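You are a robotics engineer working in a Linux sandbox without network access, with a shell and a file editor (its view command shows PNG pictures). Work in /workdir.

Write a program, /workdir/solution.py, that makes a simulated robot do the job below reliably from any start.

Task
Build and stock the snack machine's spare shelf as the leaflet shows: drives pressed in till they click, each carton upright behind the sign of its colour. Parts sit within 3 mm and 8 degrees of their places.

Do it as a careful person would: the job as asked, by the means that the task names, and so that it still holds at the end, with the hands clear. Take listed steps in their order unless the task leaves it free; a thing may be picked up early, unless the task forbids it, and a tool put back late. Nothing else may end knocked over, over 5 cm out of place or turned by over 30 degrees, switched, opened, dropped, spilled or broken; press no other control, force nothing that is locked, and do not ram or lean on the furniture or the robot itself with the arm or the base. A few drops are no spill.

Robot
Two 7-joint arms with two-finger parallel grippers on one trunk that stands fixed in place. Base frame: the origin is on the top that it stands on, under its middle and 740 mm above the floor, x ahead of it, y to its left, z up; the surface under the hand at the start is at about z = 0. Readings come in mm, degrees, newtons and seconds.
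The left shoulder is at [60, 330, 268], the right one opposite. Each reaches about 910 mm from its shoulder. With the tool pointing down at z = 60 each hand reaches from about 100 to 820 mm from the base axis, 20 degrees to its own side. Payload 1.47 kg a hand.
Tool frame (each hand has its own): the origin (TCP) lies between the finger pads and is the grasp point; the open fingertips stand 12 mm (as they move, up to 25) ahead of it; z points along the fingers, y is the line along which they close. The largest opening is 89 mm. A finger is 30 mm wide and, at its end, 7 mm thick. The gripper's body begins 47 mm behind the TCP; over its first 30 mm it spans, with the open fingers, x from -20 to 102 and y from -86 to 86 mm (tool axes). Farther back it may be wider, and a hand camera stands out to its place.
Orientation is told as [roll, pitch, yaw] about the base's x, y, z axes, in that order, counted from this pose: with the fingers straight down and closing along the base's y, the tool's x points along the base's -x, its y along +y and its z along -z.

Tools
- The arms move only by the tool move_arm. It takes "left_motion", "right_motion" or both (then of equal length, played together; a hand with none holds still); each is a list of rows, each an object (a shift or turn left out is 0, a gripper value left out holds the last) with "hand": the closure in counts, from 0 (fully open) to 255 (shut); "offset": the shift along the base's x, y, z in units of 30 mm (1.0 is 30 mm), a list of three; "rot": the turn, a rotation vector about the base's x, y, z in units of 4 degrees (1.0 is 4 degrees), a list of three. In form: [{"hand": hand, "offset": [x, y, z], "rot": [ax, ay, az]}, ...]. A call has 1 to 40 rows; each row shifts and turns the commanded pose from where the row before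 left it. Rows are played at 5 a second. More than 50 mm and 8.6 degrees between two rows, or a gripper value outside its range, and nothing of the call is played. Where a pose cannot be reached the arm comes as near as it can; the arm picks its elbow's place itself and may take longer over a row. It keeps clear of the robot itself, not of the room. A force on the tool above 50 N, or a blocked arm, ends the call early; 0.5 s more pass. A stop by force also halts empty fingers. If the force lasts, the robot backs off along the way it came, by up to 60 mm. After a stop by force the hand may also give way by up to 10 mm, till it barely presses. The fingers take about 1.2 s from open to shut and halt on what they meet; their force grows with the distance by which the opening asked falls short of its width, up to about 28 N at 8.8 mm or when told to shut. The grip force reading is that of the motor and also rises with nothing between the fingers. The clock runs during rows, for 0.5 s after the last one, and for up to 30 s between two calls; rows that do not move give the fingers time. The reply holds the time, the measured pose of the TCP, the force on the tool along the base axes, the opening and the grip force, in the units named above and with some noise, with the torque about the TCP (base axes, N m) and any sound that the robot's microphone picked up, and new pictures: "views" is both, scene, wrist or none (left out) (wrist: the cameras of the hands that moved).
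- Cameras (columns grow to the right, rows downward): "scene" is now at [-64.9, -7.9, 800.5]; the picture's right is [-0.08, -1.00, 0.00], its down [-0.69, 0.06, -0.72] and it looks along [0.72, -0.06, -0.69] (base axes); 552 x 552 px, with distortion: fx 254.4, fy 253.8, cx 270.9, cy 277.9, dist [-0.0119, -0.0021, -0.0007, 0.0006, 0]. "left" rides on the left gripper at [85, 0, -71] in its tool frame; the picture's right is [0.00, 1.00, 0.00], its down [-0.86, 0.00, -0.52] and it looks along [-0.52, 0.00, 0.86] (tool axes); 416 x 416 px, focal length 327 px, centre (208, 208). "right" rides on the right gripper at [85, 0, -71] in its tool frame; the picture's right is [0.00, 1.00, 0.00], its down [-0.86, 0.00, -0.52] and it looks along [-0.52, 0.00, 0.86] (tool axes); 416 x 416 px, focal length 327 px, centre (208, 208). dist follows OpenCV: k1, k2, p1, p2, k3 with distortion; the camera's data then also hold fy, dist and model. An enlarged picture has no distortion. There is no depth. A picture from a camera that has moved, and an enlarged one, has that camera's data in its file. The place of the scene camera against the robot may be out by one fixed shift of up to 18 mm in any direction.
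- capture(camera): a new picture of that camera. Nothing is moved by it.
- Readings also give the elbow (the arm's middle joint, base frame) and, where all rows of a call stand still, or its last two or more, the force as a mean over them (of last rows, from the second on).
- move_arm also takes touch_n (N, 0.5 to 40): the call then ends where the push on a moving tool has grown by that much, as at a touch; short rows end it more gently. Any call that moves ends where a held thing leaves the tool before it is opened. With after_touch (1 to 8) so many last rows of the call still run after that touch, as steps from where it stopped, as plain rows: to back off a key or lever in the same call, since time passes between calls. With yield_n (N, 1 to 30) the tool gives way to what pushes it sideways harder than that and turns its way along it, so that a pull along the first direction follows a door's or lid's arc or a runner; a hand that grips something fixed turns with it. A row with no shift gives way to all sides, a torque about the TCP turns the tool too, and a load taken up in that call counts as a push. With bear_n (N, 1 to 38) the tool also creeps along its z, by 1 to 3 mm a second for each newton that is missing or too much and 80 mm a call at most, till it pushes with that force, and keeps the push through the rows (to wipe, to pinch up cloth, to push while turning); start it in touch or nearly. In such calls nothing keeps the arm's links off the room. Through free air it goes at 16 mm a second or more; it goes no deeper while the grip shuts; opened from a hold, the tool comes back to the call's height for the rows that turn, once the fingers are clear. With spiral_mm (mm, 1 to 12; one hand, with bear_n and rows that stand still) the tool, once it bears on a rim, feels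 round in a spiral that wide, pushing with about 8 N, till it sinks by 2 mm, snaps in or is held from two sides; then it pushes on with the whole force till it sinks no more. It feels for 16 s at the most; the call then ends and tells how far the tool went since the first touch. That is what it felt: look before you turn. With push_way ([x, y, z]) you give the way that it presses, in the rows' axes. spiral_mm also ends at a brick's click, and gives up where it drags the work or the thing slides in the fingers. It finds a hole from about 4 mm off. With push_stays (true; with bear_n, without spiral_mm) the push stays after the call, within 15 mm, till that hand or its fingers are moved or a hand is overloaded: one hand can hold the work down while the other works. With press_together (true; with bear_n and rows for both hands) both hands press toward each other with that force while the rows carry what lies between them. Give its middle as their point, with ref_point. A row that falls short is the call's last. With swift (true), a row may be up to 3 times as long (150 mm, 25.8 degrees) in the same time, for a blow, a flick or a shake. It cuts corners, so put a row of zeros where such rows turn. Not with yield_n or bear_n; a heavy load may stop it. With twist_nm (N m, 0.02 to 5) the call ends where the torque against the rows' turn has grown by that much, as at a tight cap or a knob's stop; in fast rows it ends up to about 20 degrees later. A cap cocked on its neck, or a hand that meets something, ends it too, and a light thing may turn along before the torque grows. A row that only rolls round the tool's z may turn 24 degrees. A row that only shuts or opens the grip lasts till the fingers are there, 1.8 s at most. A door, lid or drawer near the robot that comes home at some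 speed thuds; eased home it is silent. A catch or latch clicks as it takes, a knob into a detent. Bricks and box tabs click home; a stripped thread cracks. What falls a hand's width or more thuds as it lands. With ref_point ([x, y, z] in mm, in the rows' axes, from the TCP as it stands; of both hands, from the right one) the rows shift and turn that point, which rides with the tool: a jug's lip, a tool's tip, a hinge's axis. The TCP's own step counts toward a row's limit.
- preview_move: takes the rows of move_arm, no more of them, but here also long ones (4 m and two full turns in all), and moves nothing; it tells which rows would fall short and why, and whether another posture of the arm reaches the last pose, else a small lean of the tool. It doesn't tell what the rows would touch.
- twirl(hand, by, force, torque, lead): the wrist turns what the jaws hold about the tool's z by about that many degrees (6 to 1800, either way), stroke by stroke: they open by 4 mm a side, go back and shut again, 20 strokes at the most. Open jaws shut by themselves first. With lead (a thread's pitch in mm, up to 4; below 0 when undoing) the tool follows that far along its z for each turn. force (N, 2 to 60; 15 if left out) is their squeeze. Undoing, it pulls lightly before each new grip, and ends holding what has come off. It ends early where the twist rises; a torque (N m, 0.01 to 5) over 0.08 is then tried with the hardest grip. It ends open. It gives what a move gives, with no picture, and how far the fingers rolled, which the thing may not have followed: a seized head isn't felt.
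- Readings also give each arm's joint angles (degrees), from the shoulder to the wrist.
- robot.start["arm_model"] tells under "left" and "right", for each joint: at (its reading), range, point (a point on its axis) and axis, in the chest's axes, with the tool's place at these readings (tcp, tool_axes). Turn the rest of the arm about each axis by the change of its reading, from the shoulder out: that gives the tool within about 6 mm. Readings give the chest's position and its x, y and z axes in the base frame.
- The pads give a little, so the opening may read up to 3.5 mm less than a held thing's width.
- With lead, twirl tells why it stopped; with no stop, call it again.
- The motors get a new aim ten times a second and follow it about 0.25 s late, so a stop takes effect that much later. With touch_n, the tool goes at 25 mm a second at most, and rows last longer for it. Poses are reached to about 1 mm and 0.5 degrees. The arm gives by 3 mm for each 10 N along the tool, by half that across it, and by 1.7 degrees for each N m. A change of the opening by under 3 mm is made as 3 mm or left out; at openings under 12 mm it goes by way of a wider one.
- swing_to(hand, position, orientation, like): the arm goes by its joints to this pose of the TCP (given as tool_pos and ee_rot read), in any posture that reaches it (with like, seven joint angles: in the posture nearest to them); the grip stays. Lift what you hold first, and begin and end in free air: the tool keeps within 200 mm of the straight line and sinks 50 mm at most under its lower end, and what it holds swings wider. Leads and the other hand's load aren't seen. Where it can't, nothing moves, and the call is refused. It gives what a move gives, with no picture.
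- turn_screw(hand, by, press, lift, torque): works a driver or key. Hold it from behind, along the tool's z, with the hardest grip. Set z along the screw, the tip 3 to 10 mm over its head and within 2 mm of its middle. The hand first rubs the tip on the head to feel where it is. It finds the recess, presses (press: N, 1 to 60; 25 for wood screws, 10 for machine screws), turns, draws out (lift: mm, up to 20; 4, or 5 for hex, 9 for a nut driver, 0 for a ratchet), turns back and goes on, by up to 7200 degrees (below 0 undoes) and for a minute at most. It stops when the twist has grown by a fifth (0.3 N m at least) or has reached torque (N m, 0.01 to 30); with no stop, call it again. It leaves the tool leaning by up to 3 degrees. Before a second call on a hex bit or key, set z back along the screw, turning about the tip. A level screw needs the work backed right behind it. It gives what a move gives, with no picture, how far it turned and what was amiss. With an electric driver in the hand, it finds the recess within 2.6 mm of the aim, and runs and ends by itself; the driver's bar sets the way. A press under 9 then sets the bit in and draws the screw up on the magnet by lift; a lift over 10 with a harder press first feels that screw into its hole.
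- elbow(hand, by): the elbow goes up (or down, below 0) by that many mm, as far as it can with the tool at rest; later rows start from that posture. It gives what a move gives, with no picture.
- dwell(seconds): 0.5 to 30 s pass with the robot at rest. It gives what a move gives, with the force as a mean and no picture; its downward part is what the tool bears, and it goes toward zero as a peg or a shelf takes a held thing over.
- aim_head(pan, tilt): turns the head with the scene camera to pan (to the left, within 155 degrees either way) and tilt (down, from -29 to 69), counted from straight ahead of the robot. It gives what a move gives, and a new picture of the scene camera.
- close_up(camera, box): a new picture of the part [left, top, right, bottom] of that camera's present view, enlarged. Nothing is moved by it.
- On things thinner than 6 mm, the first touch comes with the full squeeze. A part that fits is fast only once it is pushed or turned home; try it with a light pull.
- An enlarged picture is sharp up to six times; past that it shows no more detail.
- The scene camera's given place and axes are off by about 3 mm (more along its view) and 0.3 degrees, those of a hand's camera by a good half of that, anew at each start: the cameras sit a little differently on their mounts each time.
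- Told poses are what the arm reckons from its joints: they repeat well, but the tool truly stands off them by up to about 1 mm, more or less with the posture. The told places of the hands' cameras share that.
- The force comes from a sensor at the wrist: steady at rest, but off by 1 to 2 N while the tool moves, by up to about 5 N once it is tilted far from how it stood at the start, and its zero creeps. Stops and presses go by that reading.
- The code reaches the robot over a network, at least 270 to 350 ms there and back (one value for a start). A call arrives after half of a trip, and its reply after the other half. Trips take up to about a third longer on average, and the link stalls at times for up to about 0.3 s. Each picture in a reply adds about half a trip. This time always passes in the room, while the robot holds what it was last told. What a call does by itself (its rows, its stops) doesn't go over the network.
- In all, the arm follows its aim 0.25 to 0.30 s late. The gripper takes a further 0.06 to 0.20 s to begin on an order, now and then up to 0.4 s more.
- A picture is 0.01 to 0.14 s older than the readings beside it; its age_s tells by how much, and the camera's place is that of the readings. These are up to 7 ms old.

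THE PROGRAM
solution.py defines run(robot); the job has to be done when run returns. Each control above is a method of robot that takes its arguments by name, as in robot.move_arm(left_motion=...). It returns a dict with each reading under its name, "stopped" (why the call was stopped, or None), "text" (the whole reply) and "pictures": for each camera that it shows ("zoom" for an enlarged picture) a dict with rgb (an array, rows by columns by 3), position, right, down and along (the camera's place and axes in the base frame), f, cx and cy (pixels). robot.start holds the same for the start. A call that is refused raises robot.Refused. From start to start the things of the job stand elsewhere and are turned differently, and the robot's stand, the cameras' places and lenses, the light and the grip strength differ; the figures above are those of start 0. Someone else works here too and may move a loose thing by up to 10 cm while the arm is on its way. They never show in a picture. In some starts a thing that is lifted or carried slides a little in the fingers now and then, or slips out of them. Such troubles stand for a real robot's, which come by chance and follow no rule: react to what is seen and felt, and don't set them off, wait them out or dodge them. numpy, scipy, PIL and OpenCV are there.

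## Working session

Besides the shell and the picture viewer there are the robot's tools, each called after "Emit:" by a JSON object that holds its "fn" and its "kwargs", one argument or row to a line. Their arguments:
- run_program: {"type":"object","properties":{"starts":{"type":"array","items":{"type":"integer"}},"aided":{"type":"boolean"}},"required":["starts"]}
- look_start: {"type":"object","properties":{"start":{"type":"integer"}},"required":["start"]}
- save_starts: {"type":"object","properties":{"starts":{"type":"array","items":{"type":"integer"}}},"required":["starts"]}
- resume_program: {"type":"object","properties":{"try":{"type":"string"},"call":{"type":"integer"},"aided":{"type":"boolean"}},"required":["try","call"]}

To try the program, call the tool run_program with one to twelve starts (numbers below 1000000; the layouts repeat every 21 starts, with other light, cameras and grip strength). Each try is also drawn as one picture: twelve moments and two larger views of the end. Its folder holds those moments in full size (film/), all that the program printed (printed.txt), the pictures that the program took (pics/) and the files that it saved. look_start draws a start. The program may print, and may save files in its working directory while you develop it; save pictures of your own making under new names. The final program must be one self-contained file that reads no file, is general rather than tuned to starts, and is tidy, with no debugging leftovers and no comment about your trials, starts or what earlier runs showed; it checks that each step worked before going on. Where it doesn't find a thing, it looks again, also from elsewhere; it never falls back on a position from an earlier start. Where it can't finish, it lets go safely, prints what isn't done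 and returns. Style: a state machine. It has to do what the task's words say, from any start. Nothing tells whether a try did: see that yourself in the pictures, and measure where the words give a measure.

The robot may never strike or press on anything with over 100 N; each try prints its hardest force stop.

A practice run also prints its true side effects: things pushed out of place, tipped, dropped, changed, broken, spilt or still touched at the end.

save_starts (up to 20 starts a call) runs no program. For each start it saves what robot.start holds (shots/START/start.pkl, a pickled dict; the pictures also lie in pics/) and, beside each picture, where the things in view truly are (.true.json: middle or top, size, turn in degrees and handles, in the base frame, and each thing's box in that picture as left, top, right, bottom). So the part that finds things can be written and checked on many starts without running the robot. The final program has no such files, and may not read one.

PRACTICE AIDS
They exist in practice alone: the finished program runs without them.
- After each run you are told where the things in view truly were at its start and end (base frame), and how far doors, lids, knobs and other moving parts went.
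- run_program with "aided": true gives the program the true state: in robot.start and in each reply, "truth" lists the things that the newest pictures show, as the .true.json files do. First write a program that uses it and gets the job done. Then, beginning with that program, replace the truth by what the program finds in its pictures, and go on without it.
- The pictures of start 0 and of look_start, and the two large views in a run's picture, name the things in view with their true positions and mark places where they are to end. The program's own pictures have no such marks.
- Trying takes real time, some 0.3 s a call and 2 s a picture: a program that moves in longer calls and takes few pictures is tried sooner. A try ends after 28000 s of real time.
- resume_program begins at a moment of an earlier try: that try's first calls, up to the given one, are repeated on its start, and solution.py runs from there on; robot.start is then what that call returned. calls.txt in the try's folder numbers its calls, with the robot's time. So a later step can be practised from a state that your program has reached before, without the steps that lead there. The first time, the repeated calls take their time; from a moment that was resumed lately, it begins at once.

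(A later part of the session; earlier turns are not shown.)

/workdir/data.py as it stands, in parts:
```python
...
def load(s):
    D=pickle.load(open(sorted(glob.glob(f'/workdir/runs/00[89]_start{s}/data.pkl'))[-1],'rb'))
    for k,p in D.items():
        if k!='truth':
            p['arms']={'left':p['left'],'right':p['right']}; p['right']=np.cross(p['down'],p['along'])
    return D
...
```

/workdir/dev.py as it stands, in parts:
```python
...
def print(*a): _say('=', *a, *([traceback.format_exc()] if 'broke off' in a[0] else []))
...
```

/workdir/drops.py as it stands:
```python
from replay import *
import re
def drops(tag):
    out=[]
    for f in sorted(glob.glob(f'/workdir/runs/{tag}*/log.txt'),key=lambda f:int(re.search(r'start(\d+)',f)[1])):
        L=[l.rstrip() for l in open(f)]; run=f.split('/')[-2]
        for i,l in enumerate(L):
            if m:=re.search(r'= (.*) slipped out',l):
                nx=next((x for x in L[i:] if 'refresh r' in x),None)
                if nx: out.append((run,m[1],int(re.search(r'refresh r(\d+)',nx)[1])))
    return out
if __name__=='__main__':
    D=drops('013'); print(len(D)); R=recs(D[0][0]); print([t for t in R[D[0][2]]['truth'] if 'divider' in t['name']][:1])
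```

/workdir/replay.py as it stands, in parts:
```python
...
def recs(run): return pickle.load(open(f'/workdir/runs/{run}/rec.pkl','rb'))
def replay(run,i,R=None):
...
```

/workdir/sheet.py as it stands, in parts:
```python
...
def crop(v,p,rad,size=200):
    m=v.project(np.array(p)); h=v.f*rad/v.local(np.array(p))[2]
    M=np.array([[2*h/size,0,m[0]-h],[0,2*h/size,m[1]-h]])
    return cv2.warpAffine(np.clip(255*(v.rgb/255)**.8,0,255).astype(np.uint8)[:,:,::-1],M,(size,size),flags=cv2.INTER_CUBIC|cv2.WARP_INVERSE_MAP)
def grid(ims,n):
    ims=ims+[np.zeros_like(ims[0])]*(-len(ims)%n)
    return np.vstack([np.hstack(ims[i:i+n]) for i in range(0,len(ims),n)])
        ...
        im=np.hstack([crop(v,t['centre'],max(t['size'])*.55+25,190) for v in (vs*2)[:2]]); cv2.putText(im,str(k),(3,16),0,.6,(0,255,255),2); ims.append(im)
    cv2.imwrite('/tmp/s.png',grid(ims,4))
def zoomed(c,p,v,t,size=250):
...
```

```bash
cd /workdir && cat src/f_plan.py
```

```text
# ---------------------------------------------------------------- planning

CRUISE = 120.0  # empty hands pass this high over the table
HEADROOM = 22.0  # loads pass this high over what is under them
STAND_OFF = 90.0  # a hand comes to and leaves a hand-over along its fingers, by this much


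class Relief:
    """The heights of bodies over the table, on a grid of 1 mm."""

    CORNER, SIZE = np.array([0, -850]), np.array([950, 1700])

    def __init__(self, bodies):
        self.heights, self.widened = np.zeros(self.SIZE, np.float32), {}
        for body in bodies:
            for corners, planes in zip(body.shape.corners, body.shape.planes):
                self.add(apply(body.pose, corners), planes @ inverse(body.pose))

    def add(self, corners, planes):
        low = np.clip(np.floor(corners[:, :2].min(0) - self.CORNER), 0, self.SIZE - 1).astype(int)
        high = np.clip(np.ceil(corners[:, :2].max(0) - self.CORNER), 0, self.SIZE - 1).astype(int) + 1
        x, y = np.ogrid[low[0]:high[0], low[1]:high[1]]
        top = np.full(high - low, corners[:, 2].max())
        for a, b, c, d in planes[planes[:, 2] > 0.2]:
            top = np.minimum(top, -(a * (x + self.CORNER[0]) + b * (y + self.CORNER[1]) + d) / c)
        under = np.zeros(high - low, np.uint8)
        paint(under, (corners[:, :2] - self.CORNER - low)[:, ::-1], 1)
        patch = self.heights[low[0]:high[0], low[1]:high[1]]
        np.maximum(patch, top * under, out=patch, casting="unsafe")

    def under(self, points, margin):
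        """The greatest height within this margin of each point."""
        if margin not in self.widened:
            outline = cv2.MORPH_ELLIPSE if margin < 10 else cv2.MORPH_RECT
            self.widened[margin] = cv2.dilate(self.heights, cv2.getStructuringElement(outline, (2 * margin + 1,) * 2))
        cells = np.clip(points[:, :2] - self.CORNER + 0.5, 0, self.SIZE - 1).astype(int)
        return self.widened[margin][cells[:, 0], cells[:, 1]]

    def room(self, points, margin):
        return float((points[:, 2] - self.under(points, margin)).min())

    def tightness(self, points):
        """What it costs to bring these points down from above; infinite if they would touch something."""
        cost = math.inf
        for margin, price in ((1, 2.5), (3, 0.7), (5, 0.25), (9, 0.0)):
            if self.room(points, margin) < 1.5:
                break
            cost = price
        return cost


class Hold:
    """A way to hold a part: `tool` is the tool's pose in the part's frame.

    A hold that `skims` takes a lying plate by its edges, with the fingertips down on what it lies on.
    """

    def __init__(self, tool, width, cost, skims=False):
        self.tool, self.width, self.cost, self.skims = tool, width, cost, skims
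        self.feelers = apply(tool, gripper_corners(self.opening(3.5)))

    def opening(self, gap):
        return round(min(max(self.width + 2 * gap, 13), WIDEST))


def both_ways(tips, aside, axis, ahead, width, cost, skims=False):
    """The two holds, half a turn of the wrist apart, whose fingertips end at this point."""
    return [Hold(frame(tips - ahead * tip_length(width), np.column_stack([aside * side, axis * side, ahead])),
                 width, cost, skims) for side in (1, -1)]


def face_holds(kind):
    """Pinches all round each pair of faces, with their cost: small, shallow or lopsided contacts cost more."""
    for index, ranges, dislike in kind.faces:
        axis, width, centre = np.eye(3)[index], round(np.ptp(ranges[index])), ranges.mean(1)
        lines = [np.arange(a + 0.5, b, 1.0) if k != index else centre[k:k + 1] for k, (a, b) in enumerate(ranges)]
        face = np.stack(np.meshgrid(*lines), -1).reshape(-1, 3) - centre
        for angle in range(0, 360, 10):
            ahead = turn(axis, angle) @ (Y if index == 2 else -Z)
            aside = np.cross(axis, ahead)
            along, across = face @ ahead, face @ aside
            for offset in np.array([0, -0.3, 0.3, -0.7, 0.7]) * min(across.max(), 60):
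                strip = np.abs(across - offset) < 14
                for depth in (9, 14.5, 21, 28):
                    tip = along[strip].min() + depth
                    touch = face[strip & (along < tip - 1)]
                    if len(touch) >= 60 and tip <= along.max() + 6:
                        lopsided = abs((touch.mean(0) + centre - kind.shape.centre) @ aside)
                        cost = dislike + 200 / len(touch) + (28 - depth) / 14 + lopsided / 30 + abs(offset) / 60
                        yield from both_ways(centre + aside * offset + ahead * tip, aside, axis, ahead, width, cost)


def edge_holds(kind):
    """Pinches of a plate across its edges, square to it or askew for one that lies at a slope."""
    size = kind.shape.high - kind.shape.low
    for index, normal, slope in itertools.product((0, 2), (Y, -Y), (0, -15, 15, -30, 30)):
        if size[index] < 70:
            aside = np.cross(np.eye(3)[index], normal)
            axis, ahead = turn(aside, slope) @ np.eye(3)[index], turn(aside, slope) @ normal
            tips = kind.shape.centre + ahead * (((kind.shape.vertices - kind.shape.centre) @ ahead).max() - 1.8)
            half = size[2 - index] / 2
            for offset in [*np.linspace(8 - half, half - 8, 2 * int((half - 8) / 12) + 3), half + 2, -half - 2]:
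                if abs(offset) < 100:
                    cost = 1 + abs(offset) / 35 + abs(slope) / 10 + 1.5 * (abs(offset) > half)
                    yield from both_ways(tips + aside * offset, aside, axis, ahead, round(size @ np.abs(axis)), cost, True)


@functools.cache
def holds_for(kind):
    return list(face_holds(kind)) + (list(edge_holds(kind)) if kind.thin else [])


@functools.cache
def go_together(giver, taker):
    """Whether two grippers keep clear of each other while one takes a part from the other."""
    between = inverse(taker.tool) @ giver.tool
    points = apply(between, gripper_points(giver.width, giver.opening(6)))
    return 55 < angle_between(between[:3, 2], Z) < 140 and all(
        shape.gap(points + away, 15) > least for away in (0, 20 * Z, 45 * Z, -20 * between[:3, 2], -45 * between[:3, 2])
        for shape, least in ((finger_shape(taker.opening(8)), 6), (finger_shape(taker.width), 6), (HAND, 12)))


def tilt_of(tool):
    return angle_between(tool[:3, 2], -Z)


def way_out(tool):
    """The direction in which open fingers leave a part: as nearly upward as lies between them."""
    return unit(Z - tool[:3, 1] * tool[2, 1])


class Transfer:
    """One carry: an arm takes the part with a hold and puts it down at a pose, which may be its place."""

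    def __init__(self, arm, hold, take_opening, leave_opening, target, cost):
        self.arm, self.hold, self.target, self.cost = arm, hold, target, cost
        self.take_opening, self.leave_opening = take_opening, leave_opening
        self.final = False
        self.relay = None  # the other arm's carry, if the target is where that one takes the part over


# Shut fingers come down by a lying plate's edge at `start` and push it along with their narrow side.
Nudge = collections.namedtuple("Nudge", "arm start shift")


class Planner:
    """Plans how to bring one part to its place past the other bodies, setting it down on the way if need be."""

    GOOD_ENOUGH, EXTRA_CARRY, STEEPEST, PATIENCE = 5.0, 2.0, 72, 1500

    def __init__(self, part, arms, others, goals, spots, shunned):
        self.part, self.arms, self.goals = part, arms, goals
        self.relief = Relief(others)
        self.holds = [hold for hold in holds_for(part.kind) if hold not in shunned]
        self.tools = np.array([hold.tool for hold in self.holds])
        self.costs = np.array([hold.cost for hold in self.holds])
        self.feelers = np.array([hold.feelers for hold in self.holds])
        self.spots = spots
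        self.known = {}

    def rough(self, pose, comfort):
        """For each arm and hold, the cost of its tilt with the part at this pose; infinite if plainly impossible."""
        tools = pose @ self.tools
        tilts = np.degrees(np.arccos(np.clip(-tools[:, 2, 2], -1, 1)))
        raised = tools + frame(Z * CRUISE) - np.eye(4)
        fits = np.array([arm.chain.slack(raised) > 10 for arm in self.arms])
        fits &= (tilts < self.STEEPEST) & (np.abs(tools[:, 2, 1]) < 0.6)
        rest = np.flatnonzero(fits.any(0))
        points = apply(pose, self.feelers[rest].reshape(-1, 3))
        blocked = (points[:, 2] - self.relief.under(points, 1) < 1.5).reshape(len(rest), self.feelers.shape[1]).any(1)
        fits[:, rest[blocked]] = False
        return np.where(fits, (tilts / comfort) ** 2, np.inf)

    def clears_part(self, pose, tool, hold, opening):
        """Whether the gripper gets to and from the hold without brushing the part itself."""
        shape, out = self.part.shape, way_out(tool) @ pose[:3, :3]
        fingers, shut = (apply(hold.tool, finger_shape(width).skin) for width in (opening, hold.width + 2))
        return (shape.gap(shut, 3) > 0.3 and shape.gap(apply(hold.tool, HAND.skin), 3) > 1
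                and HAND.gap(apply(inverse(hold.tool), shape.skin), 3) > 1
                and all(shape.gap(fingers + out * rise, 3) > 1.5 for rise in (0, 6, 12, 20, 30, 45)))

    def room_for(self, pose, hold, gaps):
        """The cost and the opening for the gripper to be at the part at this pose."""
        key = (pose.tobytes(), hold, gaps)
            tool, options = pose @ hold.tool, []
            for gap, price in gaps:
                points = apply(tool, gripper_points(hold.width, hold.opening(gap)))
                if abs(tool[2, 1]) > 0.05:
                    points = np.vstack([points, points + 30 * way_out(tool)])
                options.append((price + self.relief.tightness(points) * (0.7 + gap / 20), hold.opening(gap)))
            self.known[key] = next((option for option in sorted(options) if option[0] < math.inf
                                    and self.clears_part(pose, tool, hold, option[1])), (math.inf, None))

    def reach_cost(self, arm, pose, hold):
        key = (pose.tobytes(), hold, arm)
            tool = pose @ hold.tool
            self.known[key] = arm.strain(tool)
            if self.known[key] < math.inf:
                self.known[key] = max(self.known[key], arm.strain(shifted(tool, Z * CRUISE)))

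    def taking(self, start, hold):
        gaps = ((14, 0), (8, 0.2), (4, 0.6)) if self.part.kind.thin and not hold.skims else ((8, 0), (4, 0.6))
        return self.room_for(start, hold, gaps)

    def leaving(self, target, hold):
        return self.room_for(target, hold, ((6, 0), (3.5, 0.2)))

    def transfer(self, start, targets, comfort, limit):
        """The cheapest carry from a pose to one of the targets, if there is one below the limit."""
        best, taking = None, self.costs + self.rough(start, 35)
        if taking.min() >= limit or not targets:
            return None
        bounds = np.array([taking + self.rough(target, comfort) for target in targets])
        order = np.argsort(bounds, axis=None)[:self.PATIENCE]
        for which, side, index in zip(*np.unravel_index(order, bounds.shape)):
            arm, hold, target, cost = self.arms[side], self.holds[index], targets[which], bounds[which, side, index]
            if cost >= limit:
                break
            cost += self.taking(start, hold)[0] + (0.0 if arm.sign * (start[1, 3] - target[1, 3]) > 0 else 0.5)
            cost += self.leaving(target, hold)[0] if cost < limit else 0
            for pose in (start, target):
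                cost += self.reach_cost(arm, pose, hold) if cost < limit else 0
            if cost < limit:
                best = Transfer(arm, hold, self.taking(start, hold)[1], self.leaving(target, hold)[1], target, cost)
                limit = cost - 0.1
        return best

    def ends(self, arm, poses, comfort, room, count):
        """The cheapest holds of one arm on the part at any of these poses, as (cost, hold, pose)."""
        bounds = np.array([self.costs + self.rough(pose, comfort)[self.arms.index(arm)] for pose in poses])
        found = []
        for which, index in zip(*np.unravel_index(np.argsort(bounds, axis=None)[:self.PATIENCE], bounds.shape)):
            hold, pose, cost = self.holds[index], poses[which], bounds[which, index]
            if cost == math.inf or len(found) == count:
                break
            cost += room(pose, hold)[0]
            cost += self.reach_cost(arm, pose, hold) if cost < math.inf else 0
            found += [(cost, hold, pose)] if cost < math.inf else []
        return found

    def meeting(self, holds):
        """The cost and the part's pose for the left and the right hand to have these two holds on it at once."""
        left, right = (hold.tool[:3, 2] for hold in holds)
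        down, across = unit(left + right), unit(right - left)
        axes = np.array([np.cross(across, -down), across, -down])
        options = []
        for y, yaw in itertools.product((0, -90, 90), (0, -30, 30)):
            pose = frame((510, y, 0), turn(Z, yaw) @ axes)
            points = np.vstack([apply(pose @ hold.tool, gripper_corners(hold.width)) for hold in holds]
                               + [apply(pose, self.part.shape.vertices)])
            pose = shifted(pose, Z * (CRUISE - points[:, 2].min()))
            options.append((sum(arm.strain(shifted(pose @ hold.tool, -back * pose[:3, :3] @ hold.tool[:3, 2]))
                                for arm, hold in zip(self.arms, holds) for back in (0, STAND_OFF)), pose))
            if options[-1][0] < 0.5:
                break
        return min(options, key=lambda option: option[0])

    def relay(self, start, limit):
        """The cheapest way for one arm to take the part and hand it to the other, which puts it in its place."""
        pairs = []
        for giver, taker in (self.arms, self.arms[::-1]):
            takes = self.ends(giver, [start], 35, self.taking, 24)
            leaves = self.ends(taker, self.goals, 15, self.leaving, 60) if takes and self.goals else []
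            pairs += [(a[0] + b[0] + self.EXTRA_CARRY, giver, a[1], taker, b[1], b[2]) for a in takes for b in leaves]
        best = None
        for cost, giver, first, taker, second, goal in sorted(pairs, key=lambda pair: pair[0]):
            if cost < limit and go_together(first, second):
                strain, pose = self.meeting((first, second)[::giver.sign])
                if cost + strain < limit:
                    limit = cost + strain - 0.1
                    best = Transfer(giver, first, self.taking(start, first)[1], first.opening(6), pose, cost + strain)
                    best.relay = Transfer(taker, second, second.opening(8), self.leaving(goal, second)[1], goal, 0)
                    best.relay.final = True
        return best

    def stages(self, axes):
        """Poses with these axes, turned every way, on the free spots."""
        for x, y in self.spots:
            level = float(self.relief.under(np.array([[x, y]]), 1)[0])
            poses = [resting(self.part.shape, spin @ axes, x, y, level) for spin in spins(0, 360, 30)]
            feet = np.vstack([apply(pose, self.part.shape.vertices) for pose in poses])
            if level <= TRAY_TOP and np.ptp([*self.relief.under(feet, 12), *self.relief.under(feet, 1), level]) < 1:
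                yield poses

    def plan(self, start, carries=3):
        """The first carry of the cheapest way found; its cost is that of the whole way."""
        best = self.transfer(start, self.goals, 15, 12)
        if best:
            best.final = True
        if self.part.kind.handed and not (best and best.cost < self.GOOD_ENOUGH):
            best = self.relay(start, best.cost if best else 20) or best
        if carries == 1 or best and best.cost < (12 if self.part.kind.thin or best.relay else self.GOOD_ENOUGH):
            return best
        rests = sorted(self.part.kind.rests + [ON_BACK, ON_SIDES[1]], key=lambda rest: -rest[2] @ start[2, :3])
        options = [(UPRIGHT, 1)] + [(rests[0], carries - 1)] * (rests[0] is not UPRIGHT and carries > 2)
        options += [(rest, 2) for rest in self.part.kind.rests[1:3] if carries > 2 and rest is not rests[0]]
        if self.part.kind.thin:
            options = [(max((ON_FRONT, ON_BACK), key=lambda rest: rest[2] @ start[2, :3]), 1)]
        for axes, further in options:
            found = 0
            for poses in itertools.islice(self.stages(axes), 40):
                first = self.transfer(start, poses, 35, (best.cost if best else 30) - self.EXTRA_CARRY - 0.5)
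                rest = first and self.plan(first.target, further)
                if rest and (not best or first.cost + rest.cost + self.EXTRA_CARRY < best.cost):
                    best, first.cost = first, first.cost + rest.cost + self.EXTRA_CARRY
                found += bool(rest)
                if found == (5 if further == 1 else 2):
                    break
            if best and best.cost < 11:
                break
        return best or self.relay(start, 20)

    def bedding(self, pose):
        """The points of a plate but for its rim, which may well lie against something."""
        shape = self.part.shape
        return apply(pose, np.clip(shape.skin, shape.low + (3, 0, 3), shape.high - (3, 0, 3)))

    def slides(self, start):
        """Pushes by which a lying plate runs into nothing, as (where the fingertips start, their shift, the plate's poses).

        Pushed in the middle of an edge it slides; pushed near the end of a long edge it swings about its other end.
        """
        shape, least = self.part.shape, min(self.relief.room(self.bedding(start), 1), 0) - 2
        spots = [(X, 0), (-X, 0), *itertools.product((Z, -Z), (0, 0.7, -0.7))]
        for (edge, share), slant in itertools.product(spots, (0, -8, 8, -20, 20, -40, 40)):
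            point, pivot = apply(start, shape.centre + (shape.high - shape.centre) * [edge + share * X, -share * X])
            way, poses = turn(Z, slant) @ unit(start[:3, :3] @ -edge * (1, 1, 0)), []
            for distance in range(5, 46 if share or abs(slant) > 20 else 151, 5):
                swing = aligning(unit((point - pivot) * (1, 1, 0)), unit((point + way * distance - pivot) * (1, 1, 0)))
                poses.append((frame(pivot - swing @ pivot, swing) if share else frame(way * distance)) @ start)
                points = self.bedding(poses[-1])[shape.skin[:, 0] * share >= 0]
                if self.relief.room(points, 1) < least or not 330 < points[:, 0].mean() < 650:
                    break
                if distance % 15 == 0:
                    yield point - way * (20 + abs(slant) / 8) - Z * shape.high[1], way * (distance + 5), (poses[-1], poses[-3])

    def ease_at(self, pose):
        """The cost of taking a plate that has come to lie level at about this pose."""
        shape, level = self.part.shape, aligning(pose[:3, 1] * np.sign(pose[2, 1]), Z) @ pose[:3, :3]
        pose = resting(shape, level, *apply(pose, shape.centre)[:2], 0)
        pose = shifted(pose, -Z * self.relief.room(self.bedding(pose), 1))
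        return min((end[0] for arm in self.arms for end in self.ends(arm, [pose], 35, self.taking, 2)), default=math.inf)

    def pushes(self, tips, shift):
        """The nudges by which the fingertips can go from here by this shift, each with its cost."""
        for arm, side in itertools.product(self.arms[::1 if tips[1] > 0 else -1], (1, -1)):
            first = frame(tips + Z * tip_length(0), np.column_stack([side * unit(shift), np.cross(side * unit(shift), Z), -Z]))
            points = np.vstack([apply(shifted(first, shift * share), gripper_points(0, 0)) for share in np.linspace(0, 1, 8)])
            cost = 2 * self.relief.tightness(points[points[:, 2] > tips[2] + 20])
            if (cost < math.inf and self.relief.room(points, 1) > -1.5
                    and all(arm.strain(shifted(first, by)) < 3 for by in (0 * Z, shift, CRUISE * Z))):
                yield cost, Nudge(arm, first, shift)

    def nudge(self, start):
        """How best to push a plate out from where the fingers find no room at its edges, or None."""
        options = []
        for tips, shift, (after, short) in self.slides(start) if self.part.kind.thin and abs(start[2, 1]) > 0.85 else ():
            for price, push in itertools.islice(self.pushes(tips, shift), 1):
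                cost, length = self.ease_at(after), np.linalg.norm(shift)
                cost += min(2, self.ease_at(short) - cost) + angle_of(inverse(start) @ after) / 30 if cost < math.inf else 0
                options.append((price + min(cost + length / 70, 20 - length / 70), push))
        return min(options, key=lambda option: option[0])[1] if options else None
```

```bash
cd /workdir && cat > t33.py <<'EOF'
from sheet import *
run='026_start94'; R=recs(run); ims=[]
for i in (112,119,124,128,129):
    c,p,vs,r=replay(run,i,R)
    for v in vs[:2]:
        ims.append(crop(v,(340,-380,5),190,320))
cv2.imwrite('/tmp/s.png',grid(ims,4))
EOF
python t33.py
```

```text
(no output)
```

View /tmp/s.png

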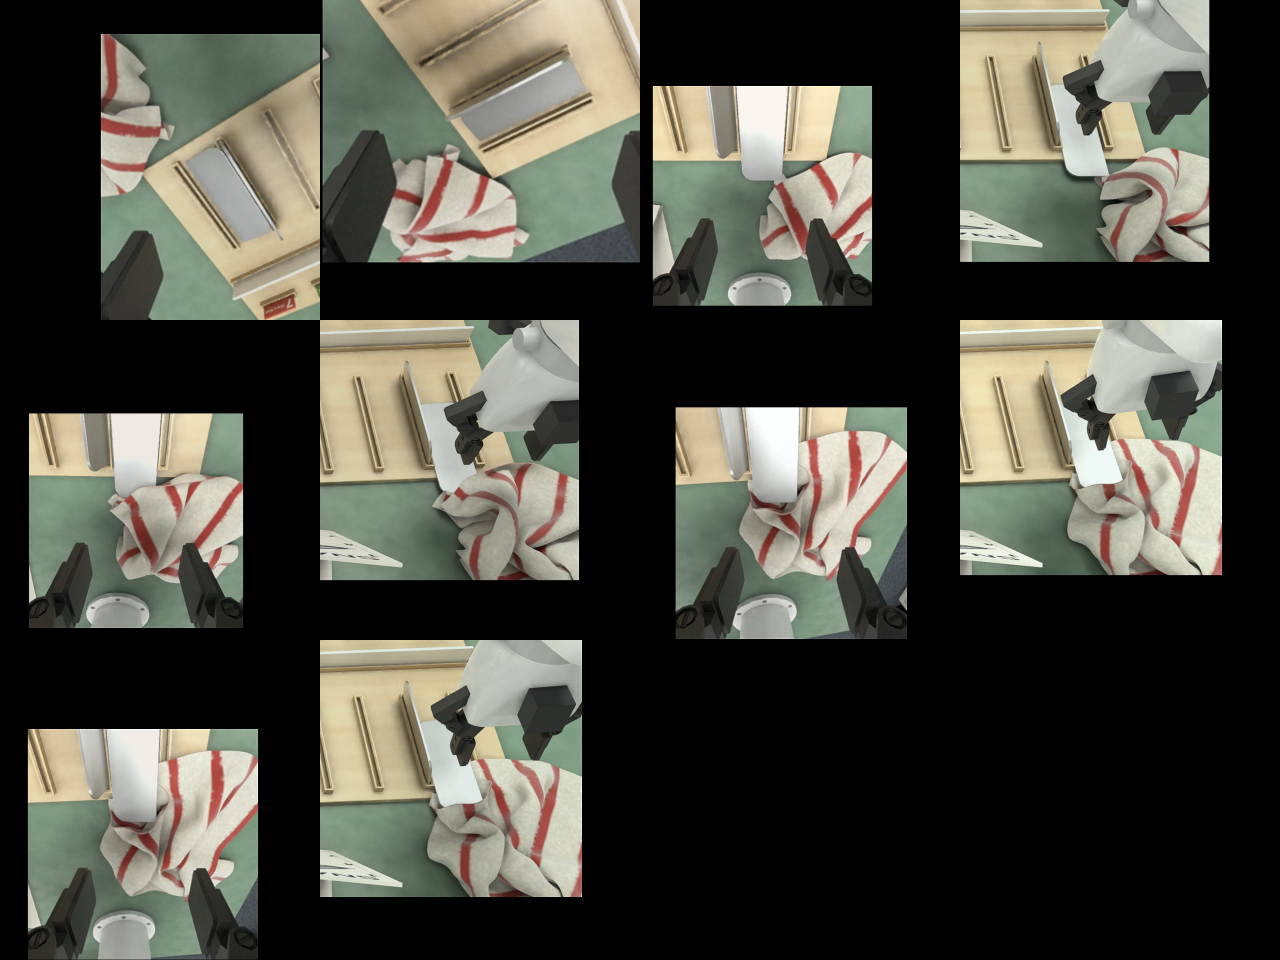

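```bash
cd /workdir && cat src/g_cell.py
```

```text
# ---------------------------------------------------------------- the robot among the things

DECK_DRIFT = spread(4, 4, 0.02, 0.005, 0.005, 1.0)
IN_PLACE = spread(1, 1, 0.4, 2, 1, 1.5)
FIXED = spread(*[0.01] * 6)


class Cell:
    """The robot, and what it has seen of the things around it."""

    def __init__(self, robot):
        self.robot, self.readings = robot, robot.start
        self.head, self.panorama = Camera(), None
        self.deck, self.leaflet = Body(DECK, None, "deck"), Body(LEAFLET, None, "leaflet")
        self.tray, self.rack = self.trays = [Body(PLAIN_TRAY, None, "tray"), Body(RACK_TRAY, None, "rack")]
        self.left, self.right = self.arms = [Arm(self, "left"), Arm(self, "right")]
        self.sounds, self.emptied, self.trays_seen = "", [], None
        self.parts = [Part(kind, colour) for kind in KINDS.values() for colour in kind.shapes
                      for _ in range(len(PLACES[kind.name]) // len(kind.shapes))]

    def call(self, name, **arguments):
        reply = getattr(self.robot, name)(**arguments)
        if "left_tool_pos" in reply:
            self.readings = reply
        self.sounds += str(reply.get("heard") or "")
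        for arm in self.arms:
            if arm.held:
                arm.held.pose = arm.pose @ arm.grip
        return reply

    def bodies(self, *less):
        things = [self.deck, self.leaflet, self.tray, self.rack] + self.parts
        return [thing for thing in things if thing.pose is not None and thing not in less]

    def scenery(self, *less):
        return [TABLE] + self.bodies(*less)

    # ---- moving

    def relief_for(self, arm):
        """What a load has to pass over, if all of that is known."""
        if arm.held and all(part.pose is not None for part in self.parts):
            return Relief(self.bodies(arm.held, self.leaflet))
        return None

    def aloft(self, arm, pose, relief=None):
        """This tool pose, raised so far that the hand and its load clear everything."""
        points = apply(pose, arm.bulk)
        cruise = max([CRUISE] + [body.vertices[:, 2].max() + 17 for body in self.bodies(arm.held, self.leaflet)])
        rise = max(0.0, HEADROOM - relief.room(points, 30) if relief else cruise - points[:, 2].min())
        while gap_to_sheet(self.leaflet, points + Z * rise) < 30:
            rise += 15
        return shifted(pose, Z * rise)

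    def travel(self, arm, goal, opening=None, stay_up=False):
        """Go up, across and down to a pose, with the other arm out of the way. Tells whether the hand got there.

        Where rows would bring the arm's links too near something, the rest of the way is gone by the joints.
        """
        for other in self.arms:
            if other is not arm and goal is not arm.rest and not other.held:
                self.park(other)
        arm.square_up(arm.aim)
        relief = self.relief_for(arm)
        end = self.aloft(arm, goal, relief) if stay_up else goal
        way = [arm.aim] + straight(arm.aim, end, 40, arm.spin_to(end), None if arm.held else arm.chain.shoulder)
        heights = np.array([self.aloft(arm, pose, relief)[2, 3] for pose in way])
        heights = maximum_filter1d(heights, 3, mode="nearest") if relief else heights
        heights = np.minimum(np.maximum.accumulate(heights), np.maximum.accumulate(heights[::-1])[::-1])
        corners = [arm.aim] + [shifted(pose, Z * (z - pose[2, 3])) for pose, z in zip(way, heights)] + [end]
        poses = [pose for a, b in zip(corners, corners[1:]) if np.abs(a - b).max() > 1e-3 for pose in straight(a, b, 48)]
        whole = poses + straight(end, goal)
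        safe = arm.safe_rows(whole)
        if arm.follow(poses[:safe] or [arm.aim], opening)["stopped"]:
            return False
        if safe < len(whole) or not arm.is_at(end, 12):
            arm.move(self.aloft(arm, arm.aim))
            arm.swing(self.aloft(arm, end), goal)
        arm.square_up(goal)
        if not arm.is_at(end) and math.dist(arm.pose[:2, 3], end[:2, 3]) < 15:
            arm.move(end)
        return arm.is_at(end, 5)

    def park(self, arm):
        if not arm.is_at(arm.rest, 10):
            self.travel(arm, arm.rest)

    def free_spot(self, arm, pose):
        """The tool's pose for setting its load down, turned as at this pose, where nothing else stands."""
        relief, tool = Relief(self.bodies(arm.held)), pose @ inverse(arm.grip)
        options = []
        for x, y in itertools.product(range(380, 621, 40), arm.sign * np.arange(0, 521, 40)):
            points = apply(tool, arm.bulk) + (x - pose[0, 3], y - pose[1, 3], 0)
            over = shifted(tool, (x - pose[0, 3], y - pose[1, 3], -relief.room(points, 25)))
            options.append((over[2, 3] + abs(y) / 50 + 10 * arm.strain(shifted(over, CRUISE * Z)), over))
        return min(options, key=lambda option: option[0])[1]

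    # ---- looking

    def look_at(self, arm, point, distance, yaw, pitch):
        """A view of the point, from the nearest direction to the given one that the arm can take."""
        for swing, lean in itertools.product((0, 25, -25, 50, -50, 80, -80, 120, -120), (pitch, 0, -15)):
            pose = self.aloft(arm, looking_at(point, distance, yaw + swing, lean))
            if arm.strain(pose) < 2:
                self.travel(arm, pose, None if arm.held else WIDEST)
                return arm.look()
        return None

    def look_round(self, point, distance, first_yaw=90, sides=2):
        """Views of a point from several sides, by the nearer hand."""
        arm = self.left if point[1] > 0 else self.right
        views = [self.look_at(arm, point, distance, arm.sign * (first_yaw + 90 * side), 8) for side in range(sides)]
        return [view for view in views if view]

    def look_closer(self, part):
        """Views of a fitted part from that side of the deck on which no carton can hide it."""
        yaw = yaw_of(self.deck.pose) + (90 if part.place[1, 3] < -20 else -90)
        arm = self.left if part.centre[1] + 200 * math.sin(math.radians(yaw)) > 0 else self.right
        views = [self.look_at(arm, part.centre, 240, yaw + aside, 8) for aside in (-40, 40)]
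        return [view for view in views if view]

    def zoom(self, point, radius, arm=None):
        """An enlarged view of the surroundings of a point, from this arm's camera or else from the head."""
        wide = arm.wide if arm else self.panorama
        if arm:
            wide.told = arm.pose @ arm.bracket
        half = min(wide.f * radius / wide.local(point)[2], wide.size.min() / 2 - 1)
        middle = np.clip(wide.project(point), half, wide.size - half - 1)
        corners = [int(round(value)) for value in (*(middle - half), *(middle + half))]
        picture = self.call("close_up", camera=arm.side if arm else "scene", box=corners)["pictures"]["zoom"]
        hands = [other.fingers for other in self.arms] + [Body(HAND, other.pose) for other in self.arms if other is not arm]
        hands += [limb for other in self.arms if other is not arm for limb in other.limbs]
        return View(picture, wide.camera, wide.told if arm else told_pose(picture), hands, self.trays)

    def post_witness(self, busy, pose):
        """Bring the free hand to where its camera sees the face of a thin part at this pose. Gives that arm, or None."""
        arm = self.left if busy is self.right else self.right
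        point = apply(pose, 30 * Z)
        taken = np.vstack([busy.skeleton(busy.pose), busy.skeleton(shifted(busy.pose, point - busy.pose[:3, 3]))])
        options = []
        for bearing, distance in itertools.product(arm.sign * np.arange(40, 141, 10), (430, 500)):
            tool = looking_at(point, distance, bearing + 180, -22)
            cost = arm.strain(tool) + 3 * abs(turn(Z, bearing)[:, 0] @ pose[:3, 0]) ** 2 + distance / 500
            if cost < math.inf and self.aloft(arm, tool)[2, 3] < tool[2, 3] + 1 and cdist(arm.skeleton(tool), taken).min() > 170:
                options.append((cost, tool))
        if not options:
            return None
        self.travel(arm, min(options, key=lambda option: option[0])[1], WIDEST)
        return arm

    def views_of(self, part, arm, witness=None):
        """Views of a part from the hand that is at it, from the head and from a witness."""
        views = [arm.look(), self.zoom(part.centre, 160)]
        return views + ([self.zoom(part.centre, max(110, part.shape.radius + 30), witness)] if witness else [])

    def overview(self):
        """Views from the head of both halves of the table."""
        for arm in self.arms:
            if not arm.held:
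                self.park(arm)
        if self.panorama is None:
            picture = self.call("aim_head", pan=0, tilt=57)["pictures"]["scene"]
            self.panorama = View(picture, self.head, told_pose(picture))
        return [self.zoom((480, y, 0), 380) for y in (310, -310)]

    # ---- the deck, the trays and the leaflet

    def spot_deck(self, views):
        sights = [(view, open_labels(view, [])) for view in views]
        self.deck.pose = matches(DECK, spins(0, 360, 4), sights, (500, 0, 3.5), (170, 330), 4)[0][1]

    def match_deck(self, view, reach):
        yaw = yaw_of(self.deck.pose)
        self.deck.pose = matches(DECK, spins(yaw - 6, yaw + 7, 1.5), [(view, open_labels(view, []))],
                                 (*self.deck.pose[:2, 3], 3.5), reach, 2)[0][1]

    def calibrate_hand(self, arm):
        """Settle how the hand's camera sits, from three views of the deck."""
        sides = ((170, 0), (90, 22), (10, 0)) if arm is self.left else ((-150, 5), (-70, 22), (10, 0))
        views = [self.look_at(arm, self.deck.centre, 290, yaw, pitch) for yaw, pitch in sides]
        if None in views:
            return False
        arm.camera.mount = np.eye(4)
        self.match_deck(views[1], 40)
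        tools = [view.extra[0].pose for view in views]
        return calibrate(arm.camera, ON_MOUNT, views, self.deck, LYING_FLAT, [TABLE], tools) > 0.6

    def calibrate_head(self, views, seen):
        """Settle where the head's camera is, given where it first showed the deck."""
        told = views[0].told
        self.head.mount = inverse(told) @ shifted(told, self.deck.pose[:3, 3] - seen[:3, 3]) @ self.head.mount
        return calibrate(self.head, ON_HEAD, views, self.deck, FIXED, [TABLE]) > 0.5

    def spot_trays(self, views):
        """The poses in which these views from the head show the plain tray and the rack."""
        sights, poses = [(view, open_labels(view, [self.deck])) for view in views], []
        for tray, y in ((self.tray, 330), (self.rack, -300)):
            body = Body(tray.shape, matches(PLAIN_TRAY, spins(-20, 21, 2), sights, (490, y, 0), (120, 220), 4)[0][1])
            fit(body, views, [TABLE, self.deck], LYING_FLAT, spans=(6, 4, 2))
            poses.append(body.pose)
        return poses

    def inspect(self, tray):
        """Look closely at a tray and at what is on it."""
        views = self.look_round(tray.centre + 15 * Z, *((330, 45) if tray is self.rack else (400, 90)))
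        fit(tray, views, [TABLE, self.deck], LYING_FLAT, spans=(8, 4, 2))
        self.refresh(views)

    def follow_trays(self):
        """See from the head whether a tray was pushed; what stood on it has then gone along."""
        earlier, self.trays_seen = self.trays_seen, self.spot_trays(self.overview())
        for tray, before, now in zip(self.trays, earlier, self.trays_seen):
            move = now @ inverse(before)
            if np.linalg.norm(apply(move, tray.vertices) - tray.vertices, axis=1).max() > 3:
                for part in self.parts:
                    if part.place is None and part.pose is not None and level_at([tray], *part.centre[:2]):
                        part.pose = move @ part.pose
                self.emptied = [move @ slot for slot in self.emptied] if tray is self.rack else self.emptied
                tray.pose = move @ tray.pose
                self.inspect(tray)

    def spot_leaflet(self):
        view = self.zoom((200, 0, 60), 400)
        sights = [(view, open_labels(view, [self.deck]))]
        self.leaflet.pose = resting(LEAFLET, np.eye(3), 200, 0, 0)
        for reach in (150, 30):
            self.leaflet.pose = matches(LEAFLET, spins(-24, 25, 3), sights, (*self.leaflet.centre[:2], 0), reach, 5)[0][1]
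        fit(self.leaflet, [view], [TABLE], LYING_FLAT, spans=(10, 6, 3))

    def carry_along(self):
        """Keep the fitted parts with the deck."""
        for part in self.parts:
            if part.place is not None:
                part.pose = self.deck.pose @ part.place

    def find_deck(self):
        """Look for the deck anew, from the head and then from close by."""
        self.spot_deck(self.overview())
        self.carry_along()
        arm = next((arm for arm in self.arms if arm.held), None) or (self.left if self.deck.centre[1] > 0 else self.right)
        view = self.look_at(arm, self.deck.centre, 300, arm.sign * 90, 15)
        return view is not None and self.follow_deck([view])

    def follow_deck(self, views):
        """Refit the deck on these views; false if it isn't where it was."""
        before, fits = self.deck.pose, []
        for shift in (0 * X, 7 * Y, -7 * Y, 7 * X, -7 * X):
            self.deck.pose = before @ frame(shift)
            self.carry_along()
            fits.append((fit(self.deck, views, self.scenery(), DECK_DRIFT, spans=(7, 4, 3)), self.deck.pose))
            if fits[0][0] > 0.72:
                break
        share, pose = max(fits, key=lambda found: found[0])
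        self.deck.pose = pose if share > 0.5 else before
        self.carry_along()
        return share > 0.5

    def fit_with_deck(self, part, views, expected, about, deviation, spans):
        """Fit a part and the deck together, trusting the first view's pose. Gives the share of the part's outline found."""
        others, unknowns = drifting(views[1:])
        views, part.pose = views[:1] + others, expected
        unknowns += [(self.deck, self.deck.pose, frame(self.deck.centre), DECK_DRIFT), (part, expected, about, deviation)]
        for span in spans:
            outlines = [(body, Outline(view, body, self.scenery(), spacing).search(min(span, widest)))
                        for body, spacing, widest in ((part, 3, 12), (self.deck, 6, 5)) for view in views]
            adjust(unknowns, outlines, span / 2.5)
        found = np.concatenate([outline.agreement(part.pose, 2) for _, outline in outlines[:len(views)]])
        return found.sum() / max(len(found), 20)

    def sight_load(self, arm, views, grip):
        """Measure how the held part, first taken with this grip, now sits in the fingers; it may have slid down."""
        fits, deck = [], self.deck.pose
        guesses = [(arm.held.pose, (4, 3, 2.5), 0.03)]
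        guesses += [(shifted(arm.pose @ grip, -slid * way_out(arm.pose)), (10, 6, 4, 2.5), -slid / 150) for slid in (0, 7, 14, 21)]
        for expected, spans, favour in guesses:
            self.deck.pose = deck
            share = self.fit_with_deck(arm.held, views, expected, arm.pose, IN_FINGERS, spans)
            fits.append((share + favour, arm.held.pose, self.deck.pose))
            if max(found[0] for found in fits) > (0.75 if len(fits) > 1 else 0.98):
                break
        share, arm.held.pose, self.deck.pose = max(fits, key=lambda found: found[0])
        arm.grip = inverse(arm.pose) @ arm.held.pose
        self.carry_along()
        return share

    # ---- the parts

    def slot_of(self, part):
        """The slot of the rack in which a part stands, or None."""
        slots = [self.rack.pose @ slot for slot in RACKS.get(part.kind.name, ())]
        return next((slot for slot in slots if np.linalg.norm(slot[:3, 3] - part.pose[:3, 3]) < 9 and part.pose[2, 2] > 0.9), None)

    def open_slots(self, part, views):
        """The slots of the deck, well seen in these views, into which a thin part may have fallen."""
        return [slot for slot in (self.deck.pose @ place for place in PLACES[part.kind.name])
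                if sum(view.inside(view.project(apply(slot, part.shape.vertices))).all() for view in views) > 1
                and all(np.linalg.norm(body.pose[:3, 3] - slot[:3, 3]) > 8 for body in self.bodies())]

    def stands_in(self, part, slot, views):
        """Whether a part stands or leans in this slot; sets its pose."""
        for lean, play, least in ((0, 0.5, 0.68), (14, 4, 0.82), (-14, 4, 0.82)):
            part.pose = slot @ frame(5 * Z, turn(X, lean)) @ frame(-5 * Z)
            if fit(part, views, self.scenery(part), spread(0.6, 0.6, 0.1, play, 0.05, 0.5), part.pose, (5, 3, 2), True) > least:
                return True
        return False

    def confirm(self, part, views, least=0.5):
        """Whether a loose part still lies where it was seen, by this share of its outline; refines its pose."""
        before, slot = part.pose, self.slot_of(part)
        if slot is not None:
            found = self.stands_in(part, slot, views) or part.colour in LANE_COLOURS and self.tinted(part, slot, views)
        else:
            share = settle(part, views, self.scenery(part))
            found = (share > least and clearance(part, self.scenery(part)) > -7
                     and (share > 0.9 or part.colour == "steel" or self.colour_share(part, views) > 0.15))
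        part.pose = part.pose if found else before
        return found

    def tinted(self, part, pose, views):
        """Whether the part's colour shows at this pose, which it is then given."""
        part.pose = pose
        return self.colour_share(part, views) > 0.3

    @staticmethod
    def colour_share(part, views):
        score, area = support_for(part, [(view, open_labels(view, [])) for view in views])
        return score / max(area, 1.0)

    def count_rack(self, views):
        """Find the thin parts in the slots of the rack."""
        for name, slots in RACKS.items():
            for slot in [self.rack.pose @ slot for slot in slots]:
                missing = [Part(part.kind, part.colour, slot) for part in self.parts if part.kind.name == name and part.pose is None]
                taken = [body.pose for body in self.bodies(self.rack)] + self.emptied
                if not missing or any(np.linalg.norm(pose[:3, 3] - slot[:3, 3]) < 15 for pose in taken):
                    continue
                best = max(missing, key=lambda part: self.colour_share(part, views))
                if (name != "sign" or self.colour_share(best, views) > 0.1) and self.confirm(best, views):
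                    next(part for part in self.parts if part.name == best.name and part.pose is None).pose = best.pose

    def seeds_for(self, part, views):
        """Places where these views show patches of the part's colour that nothing known accounts for."""
        known = self.bodies(self.tray, self.rack, self.deck)
        label = {"black": "dark", "steel": "light", "white": "light"}.get(part.colour, part.colour)
        seeds = []
        for seed in blobs([(view, open_labels(view, known, part.colour)) for view in views], label, 0.7 * part.shape.high[2], 200):
            seeds += [seed] if all(np.linalg.norm(seed - other) > 25 for other in seeds) else []
        return seeds

    def pick_out(self, views):
        """Find the missing parts that these views show."""
        for part in sorted(self.parts, key=lambda part: -np.prod(part.shape.high - part.shape.low)):
            if part.pose is not None:
                continue
            others = self.scenery()
            if part.kind.thin:
                locate_plate(part, views, others, self.open_slots(part, views))
            else:
                finds = [(locate(part, views, others, seed), part.pose) for seed in self.seeds_for(part, views)[:5]]
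                part.pose = max(finds, key=lambda find: find[0])[1] if finds else None
            if part.pose is not None and (part.kind.thin or part.kind.marks):
                tell_top(part, views, others)

    def refresh(self, views):
        """Bring the loose parts up to date with these views."""
        for part in self.parts:
            if part.place is None and part.pose is not None:
                showing = [view for view in views if view.inside(view.project(part.vertices), 8).all()
                           and len(Outline(view, part, self.scenery()).points) > 20]
                if showing and not self.confirm(part, showing):
                    part.lose()
        self.count_rack(views)
        self.pick_out(views)

    def search(self, part):
        """Look for a missing part: where it was, then wherever the head sees its colour, then all over."""
        def places():
            if part.last_seen is not None:
                yield part.last_seen, 280, 30, 3
                yield part.last_seen, 380, 75, 3
            for seed in self.seeds_for(part, self.overview())[:4]:
                yield seed, 300, 45, 2
            for y in (400, 130, -130, -400):
                yield (500, y, 20), 400, 20, 3

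        self.follow_trays()
        for place in places() if part.pose is None else ():
            self.refresh(self.look_round(*place))
            if part.pose is not None:
                break
        return part.pose is not None

    def is_over_deck(self, part):
        return any(level_at([self.deck], *vertex[:2]) for vertex in part.vertices)

    def is_covered(self, part):
        """Whether a loose part lies over much of this one."""
        points = apply(part.pose, part.shape.skin)
        loose = Relief([other for other in self.parts if other.place is None and other.pose is not None])
        return np.mean(loose.under(points, 15) > points[:, 2]) > 0.2

    def sits_right(self, part, views):
        """Whether a fitted part shows in its place."""
        share = self.fit_with_deck(part, views, part.pose, frame(part.centre), IN_PLACE, (5, 3, 2.5)) if views else 0
        off = difference(part.pose, self.deck.pose @ part.place, frame(part.centre))
        self.carry_along()
        end_up = abs(off[2]) + abs(off[4]) * part.shape.high[0]
        return share > 0.55 and np.linalg.norm(off[:3]) < 3.5 and np.linalg.norm(off[3:]) < math.radians(8) and end_up < 5.5
```

```bash
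cd /workdir && ls shots | tr '\n' ' '; ls shots/1 shots/1/pics; python - <<'EOF'
import json,glob
for s in range(21):
    fs=glob.glob(f'shots/{s}/pics/*scene*.true.json')
    if not fs: continue
    T=json.load(open(fs[0]))
    T=T if isinstance(T,list) else T.get('things',T)
    if s==1: print(sorted({t['name'] for t in T})); print([t for t in T if 'towel' in t['name']])
    print(s,[(t['name'],t.get('centre') or t.get('top'),t.get('size')) for t in T if not any(k in t['name'] for k in ('drive','pusher','divider','guard','sign','carton'))])
EOF
```

```text
0 1 10 11 12 13 14 15 16 17 18 19 2 3 4 5 6 7 8 9 shots/1:
pics
start.pkl

shots/1/pics:
000_left.json
000_left.png
000_left.true.json
000_right.json
000_right.png
000_right.true.json
000_scene.json
000_scene.png
000_scene.true.json
0 [('snack shelf deck', [459.0, -68.0, 10.0], [275.0, 190.0, 19.0])]
['blue lane sign', 'blue snack carton', 'front guard', 'green lane sign', 'green snack carton', 'lane divider', 'lane drive', 'orange snack pusher', 'red lane sign', 'red snack carton', 'snack shelf deck']
[]
1 [('snack shelf deck', [502.0, 7.0, 10.0], [275.0, 190.0, 19.0])]
2 [('snack shelf deck', [495.0, -88.0, 10.0], [275.0, 190.0, 19.0])]
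3 [('snack shelf deck', [487.0, -51.0, 10.0], [275.0, 190.0, 19.0])]
4 [('snack shelf deck', [487.0, -59.0, 10.0], [275.0, 190.0, 19.0])]
5 [('snack shelf deck', [490.0, -72.0, 10.0], [275.0, 190.0, 19.0])]
6 [('snack shelf deck', [471.0, 27.0, 10.0], [275.0, 190.0, 19.0])]
7 [('snack shelf deck', [524.0, 31.0, 10.0], [275.0, 190.0, 19.0])]
8 [('snack shelf deck', [483.0, -34.0, 10.0], [275.0, 190.0, 19.0])]
9 [('snack shelf deck', [489.0, -113.0, 10.0], [275.0, 190.0, 19.0])]
10 [('snack shelf deck', [458.0, 25.0, 10.0], [275.0, 190.0, 19.0])]
11 [('snack shelf deck', [532.0, -21.0, 10.0], [275.0, 190.0, 19.0])]
12 [('snack shelf deck', [532.0, 13.0, 10.0], [275.0, 190.0, 19.0])]
13 [('snack shelf deck', [439.0, -75.0, 10.0], [275.0, 190.0, 19.0])]
14 [('snack shelf deck', [589.0, -77.0, 10.0], [275.0, 190.0, 19.0])]
15 [('snack shelf deck', [501.0, 171.0, 10.0], [275.0, 190.0, 19.0])]
16 [('snack shelf deck', [495.0, -71.0, 10.0], [275.0, 190.0, 19.0])]
17 [('snack shelf deck', [453.0, -64.0, 10.0], [275.0, 190.0, 19.0])]
18 [('snack shelf deck', [506.0, -93.0, 10.0], [275.0, 190.0, 19.0])]
19 [('snack shelf deck', [471.0, -99.0, 10.0], [275.0, 190.0, 19.0])]
```

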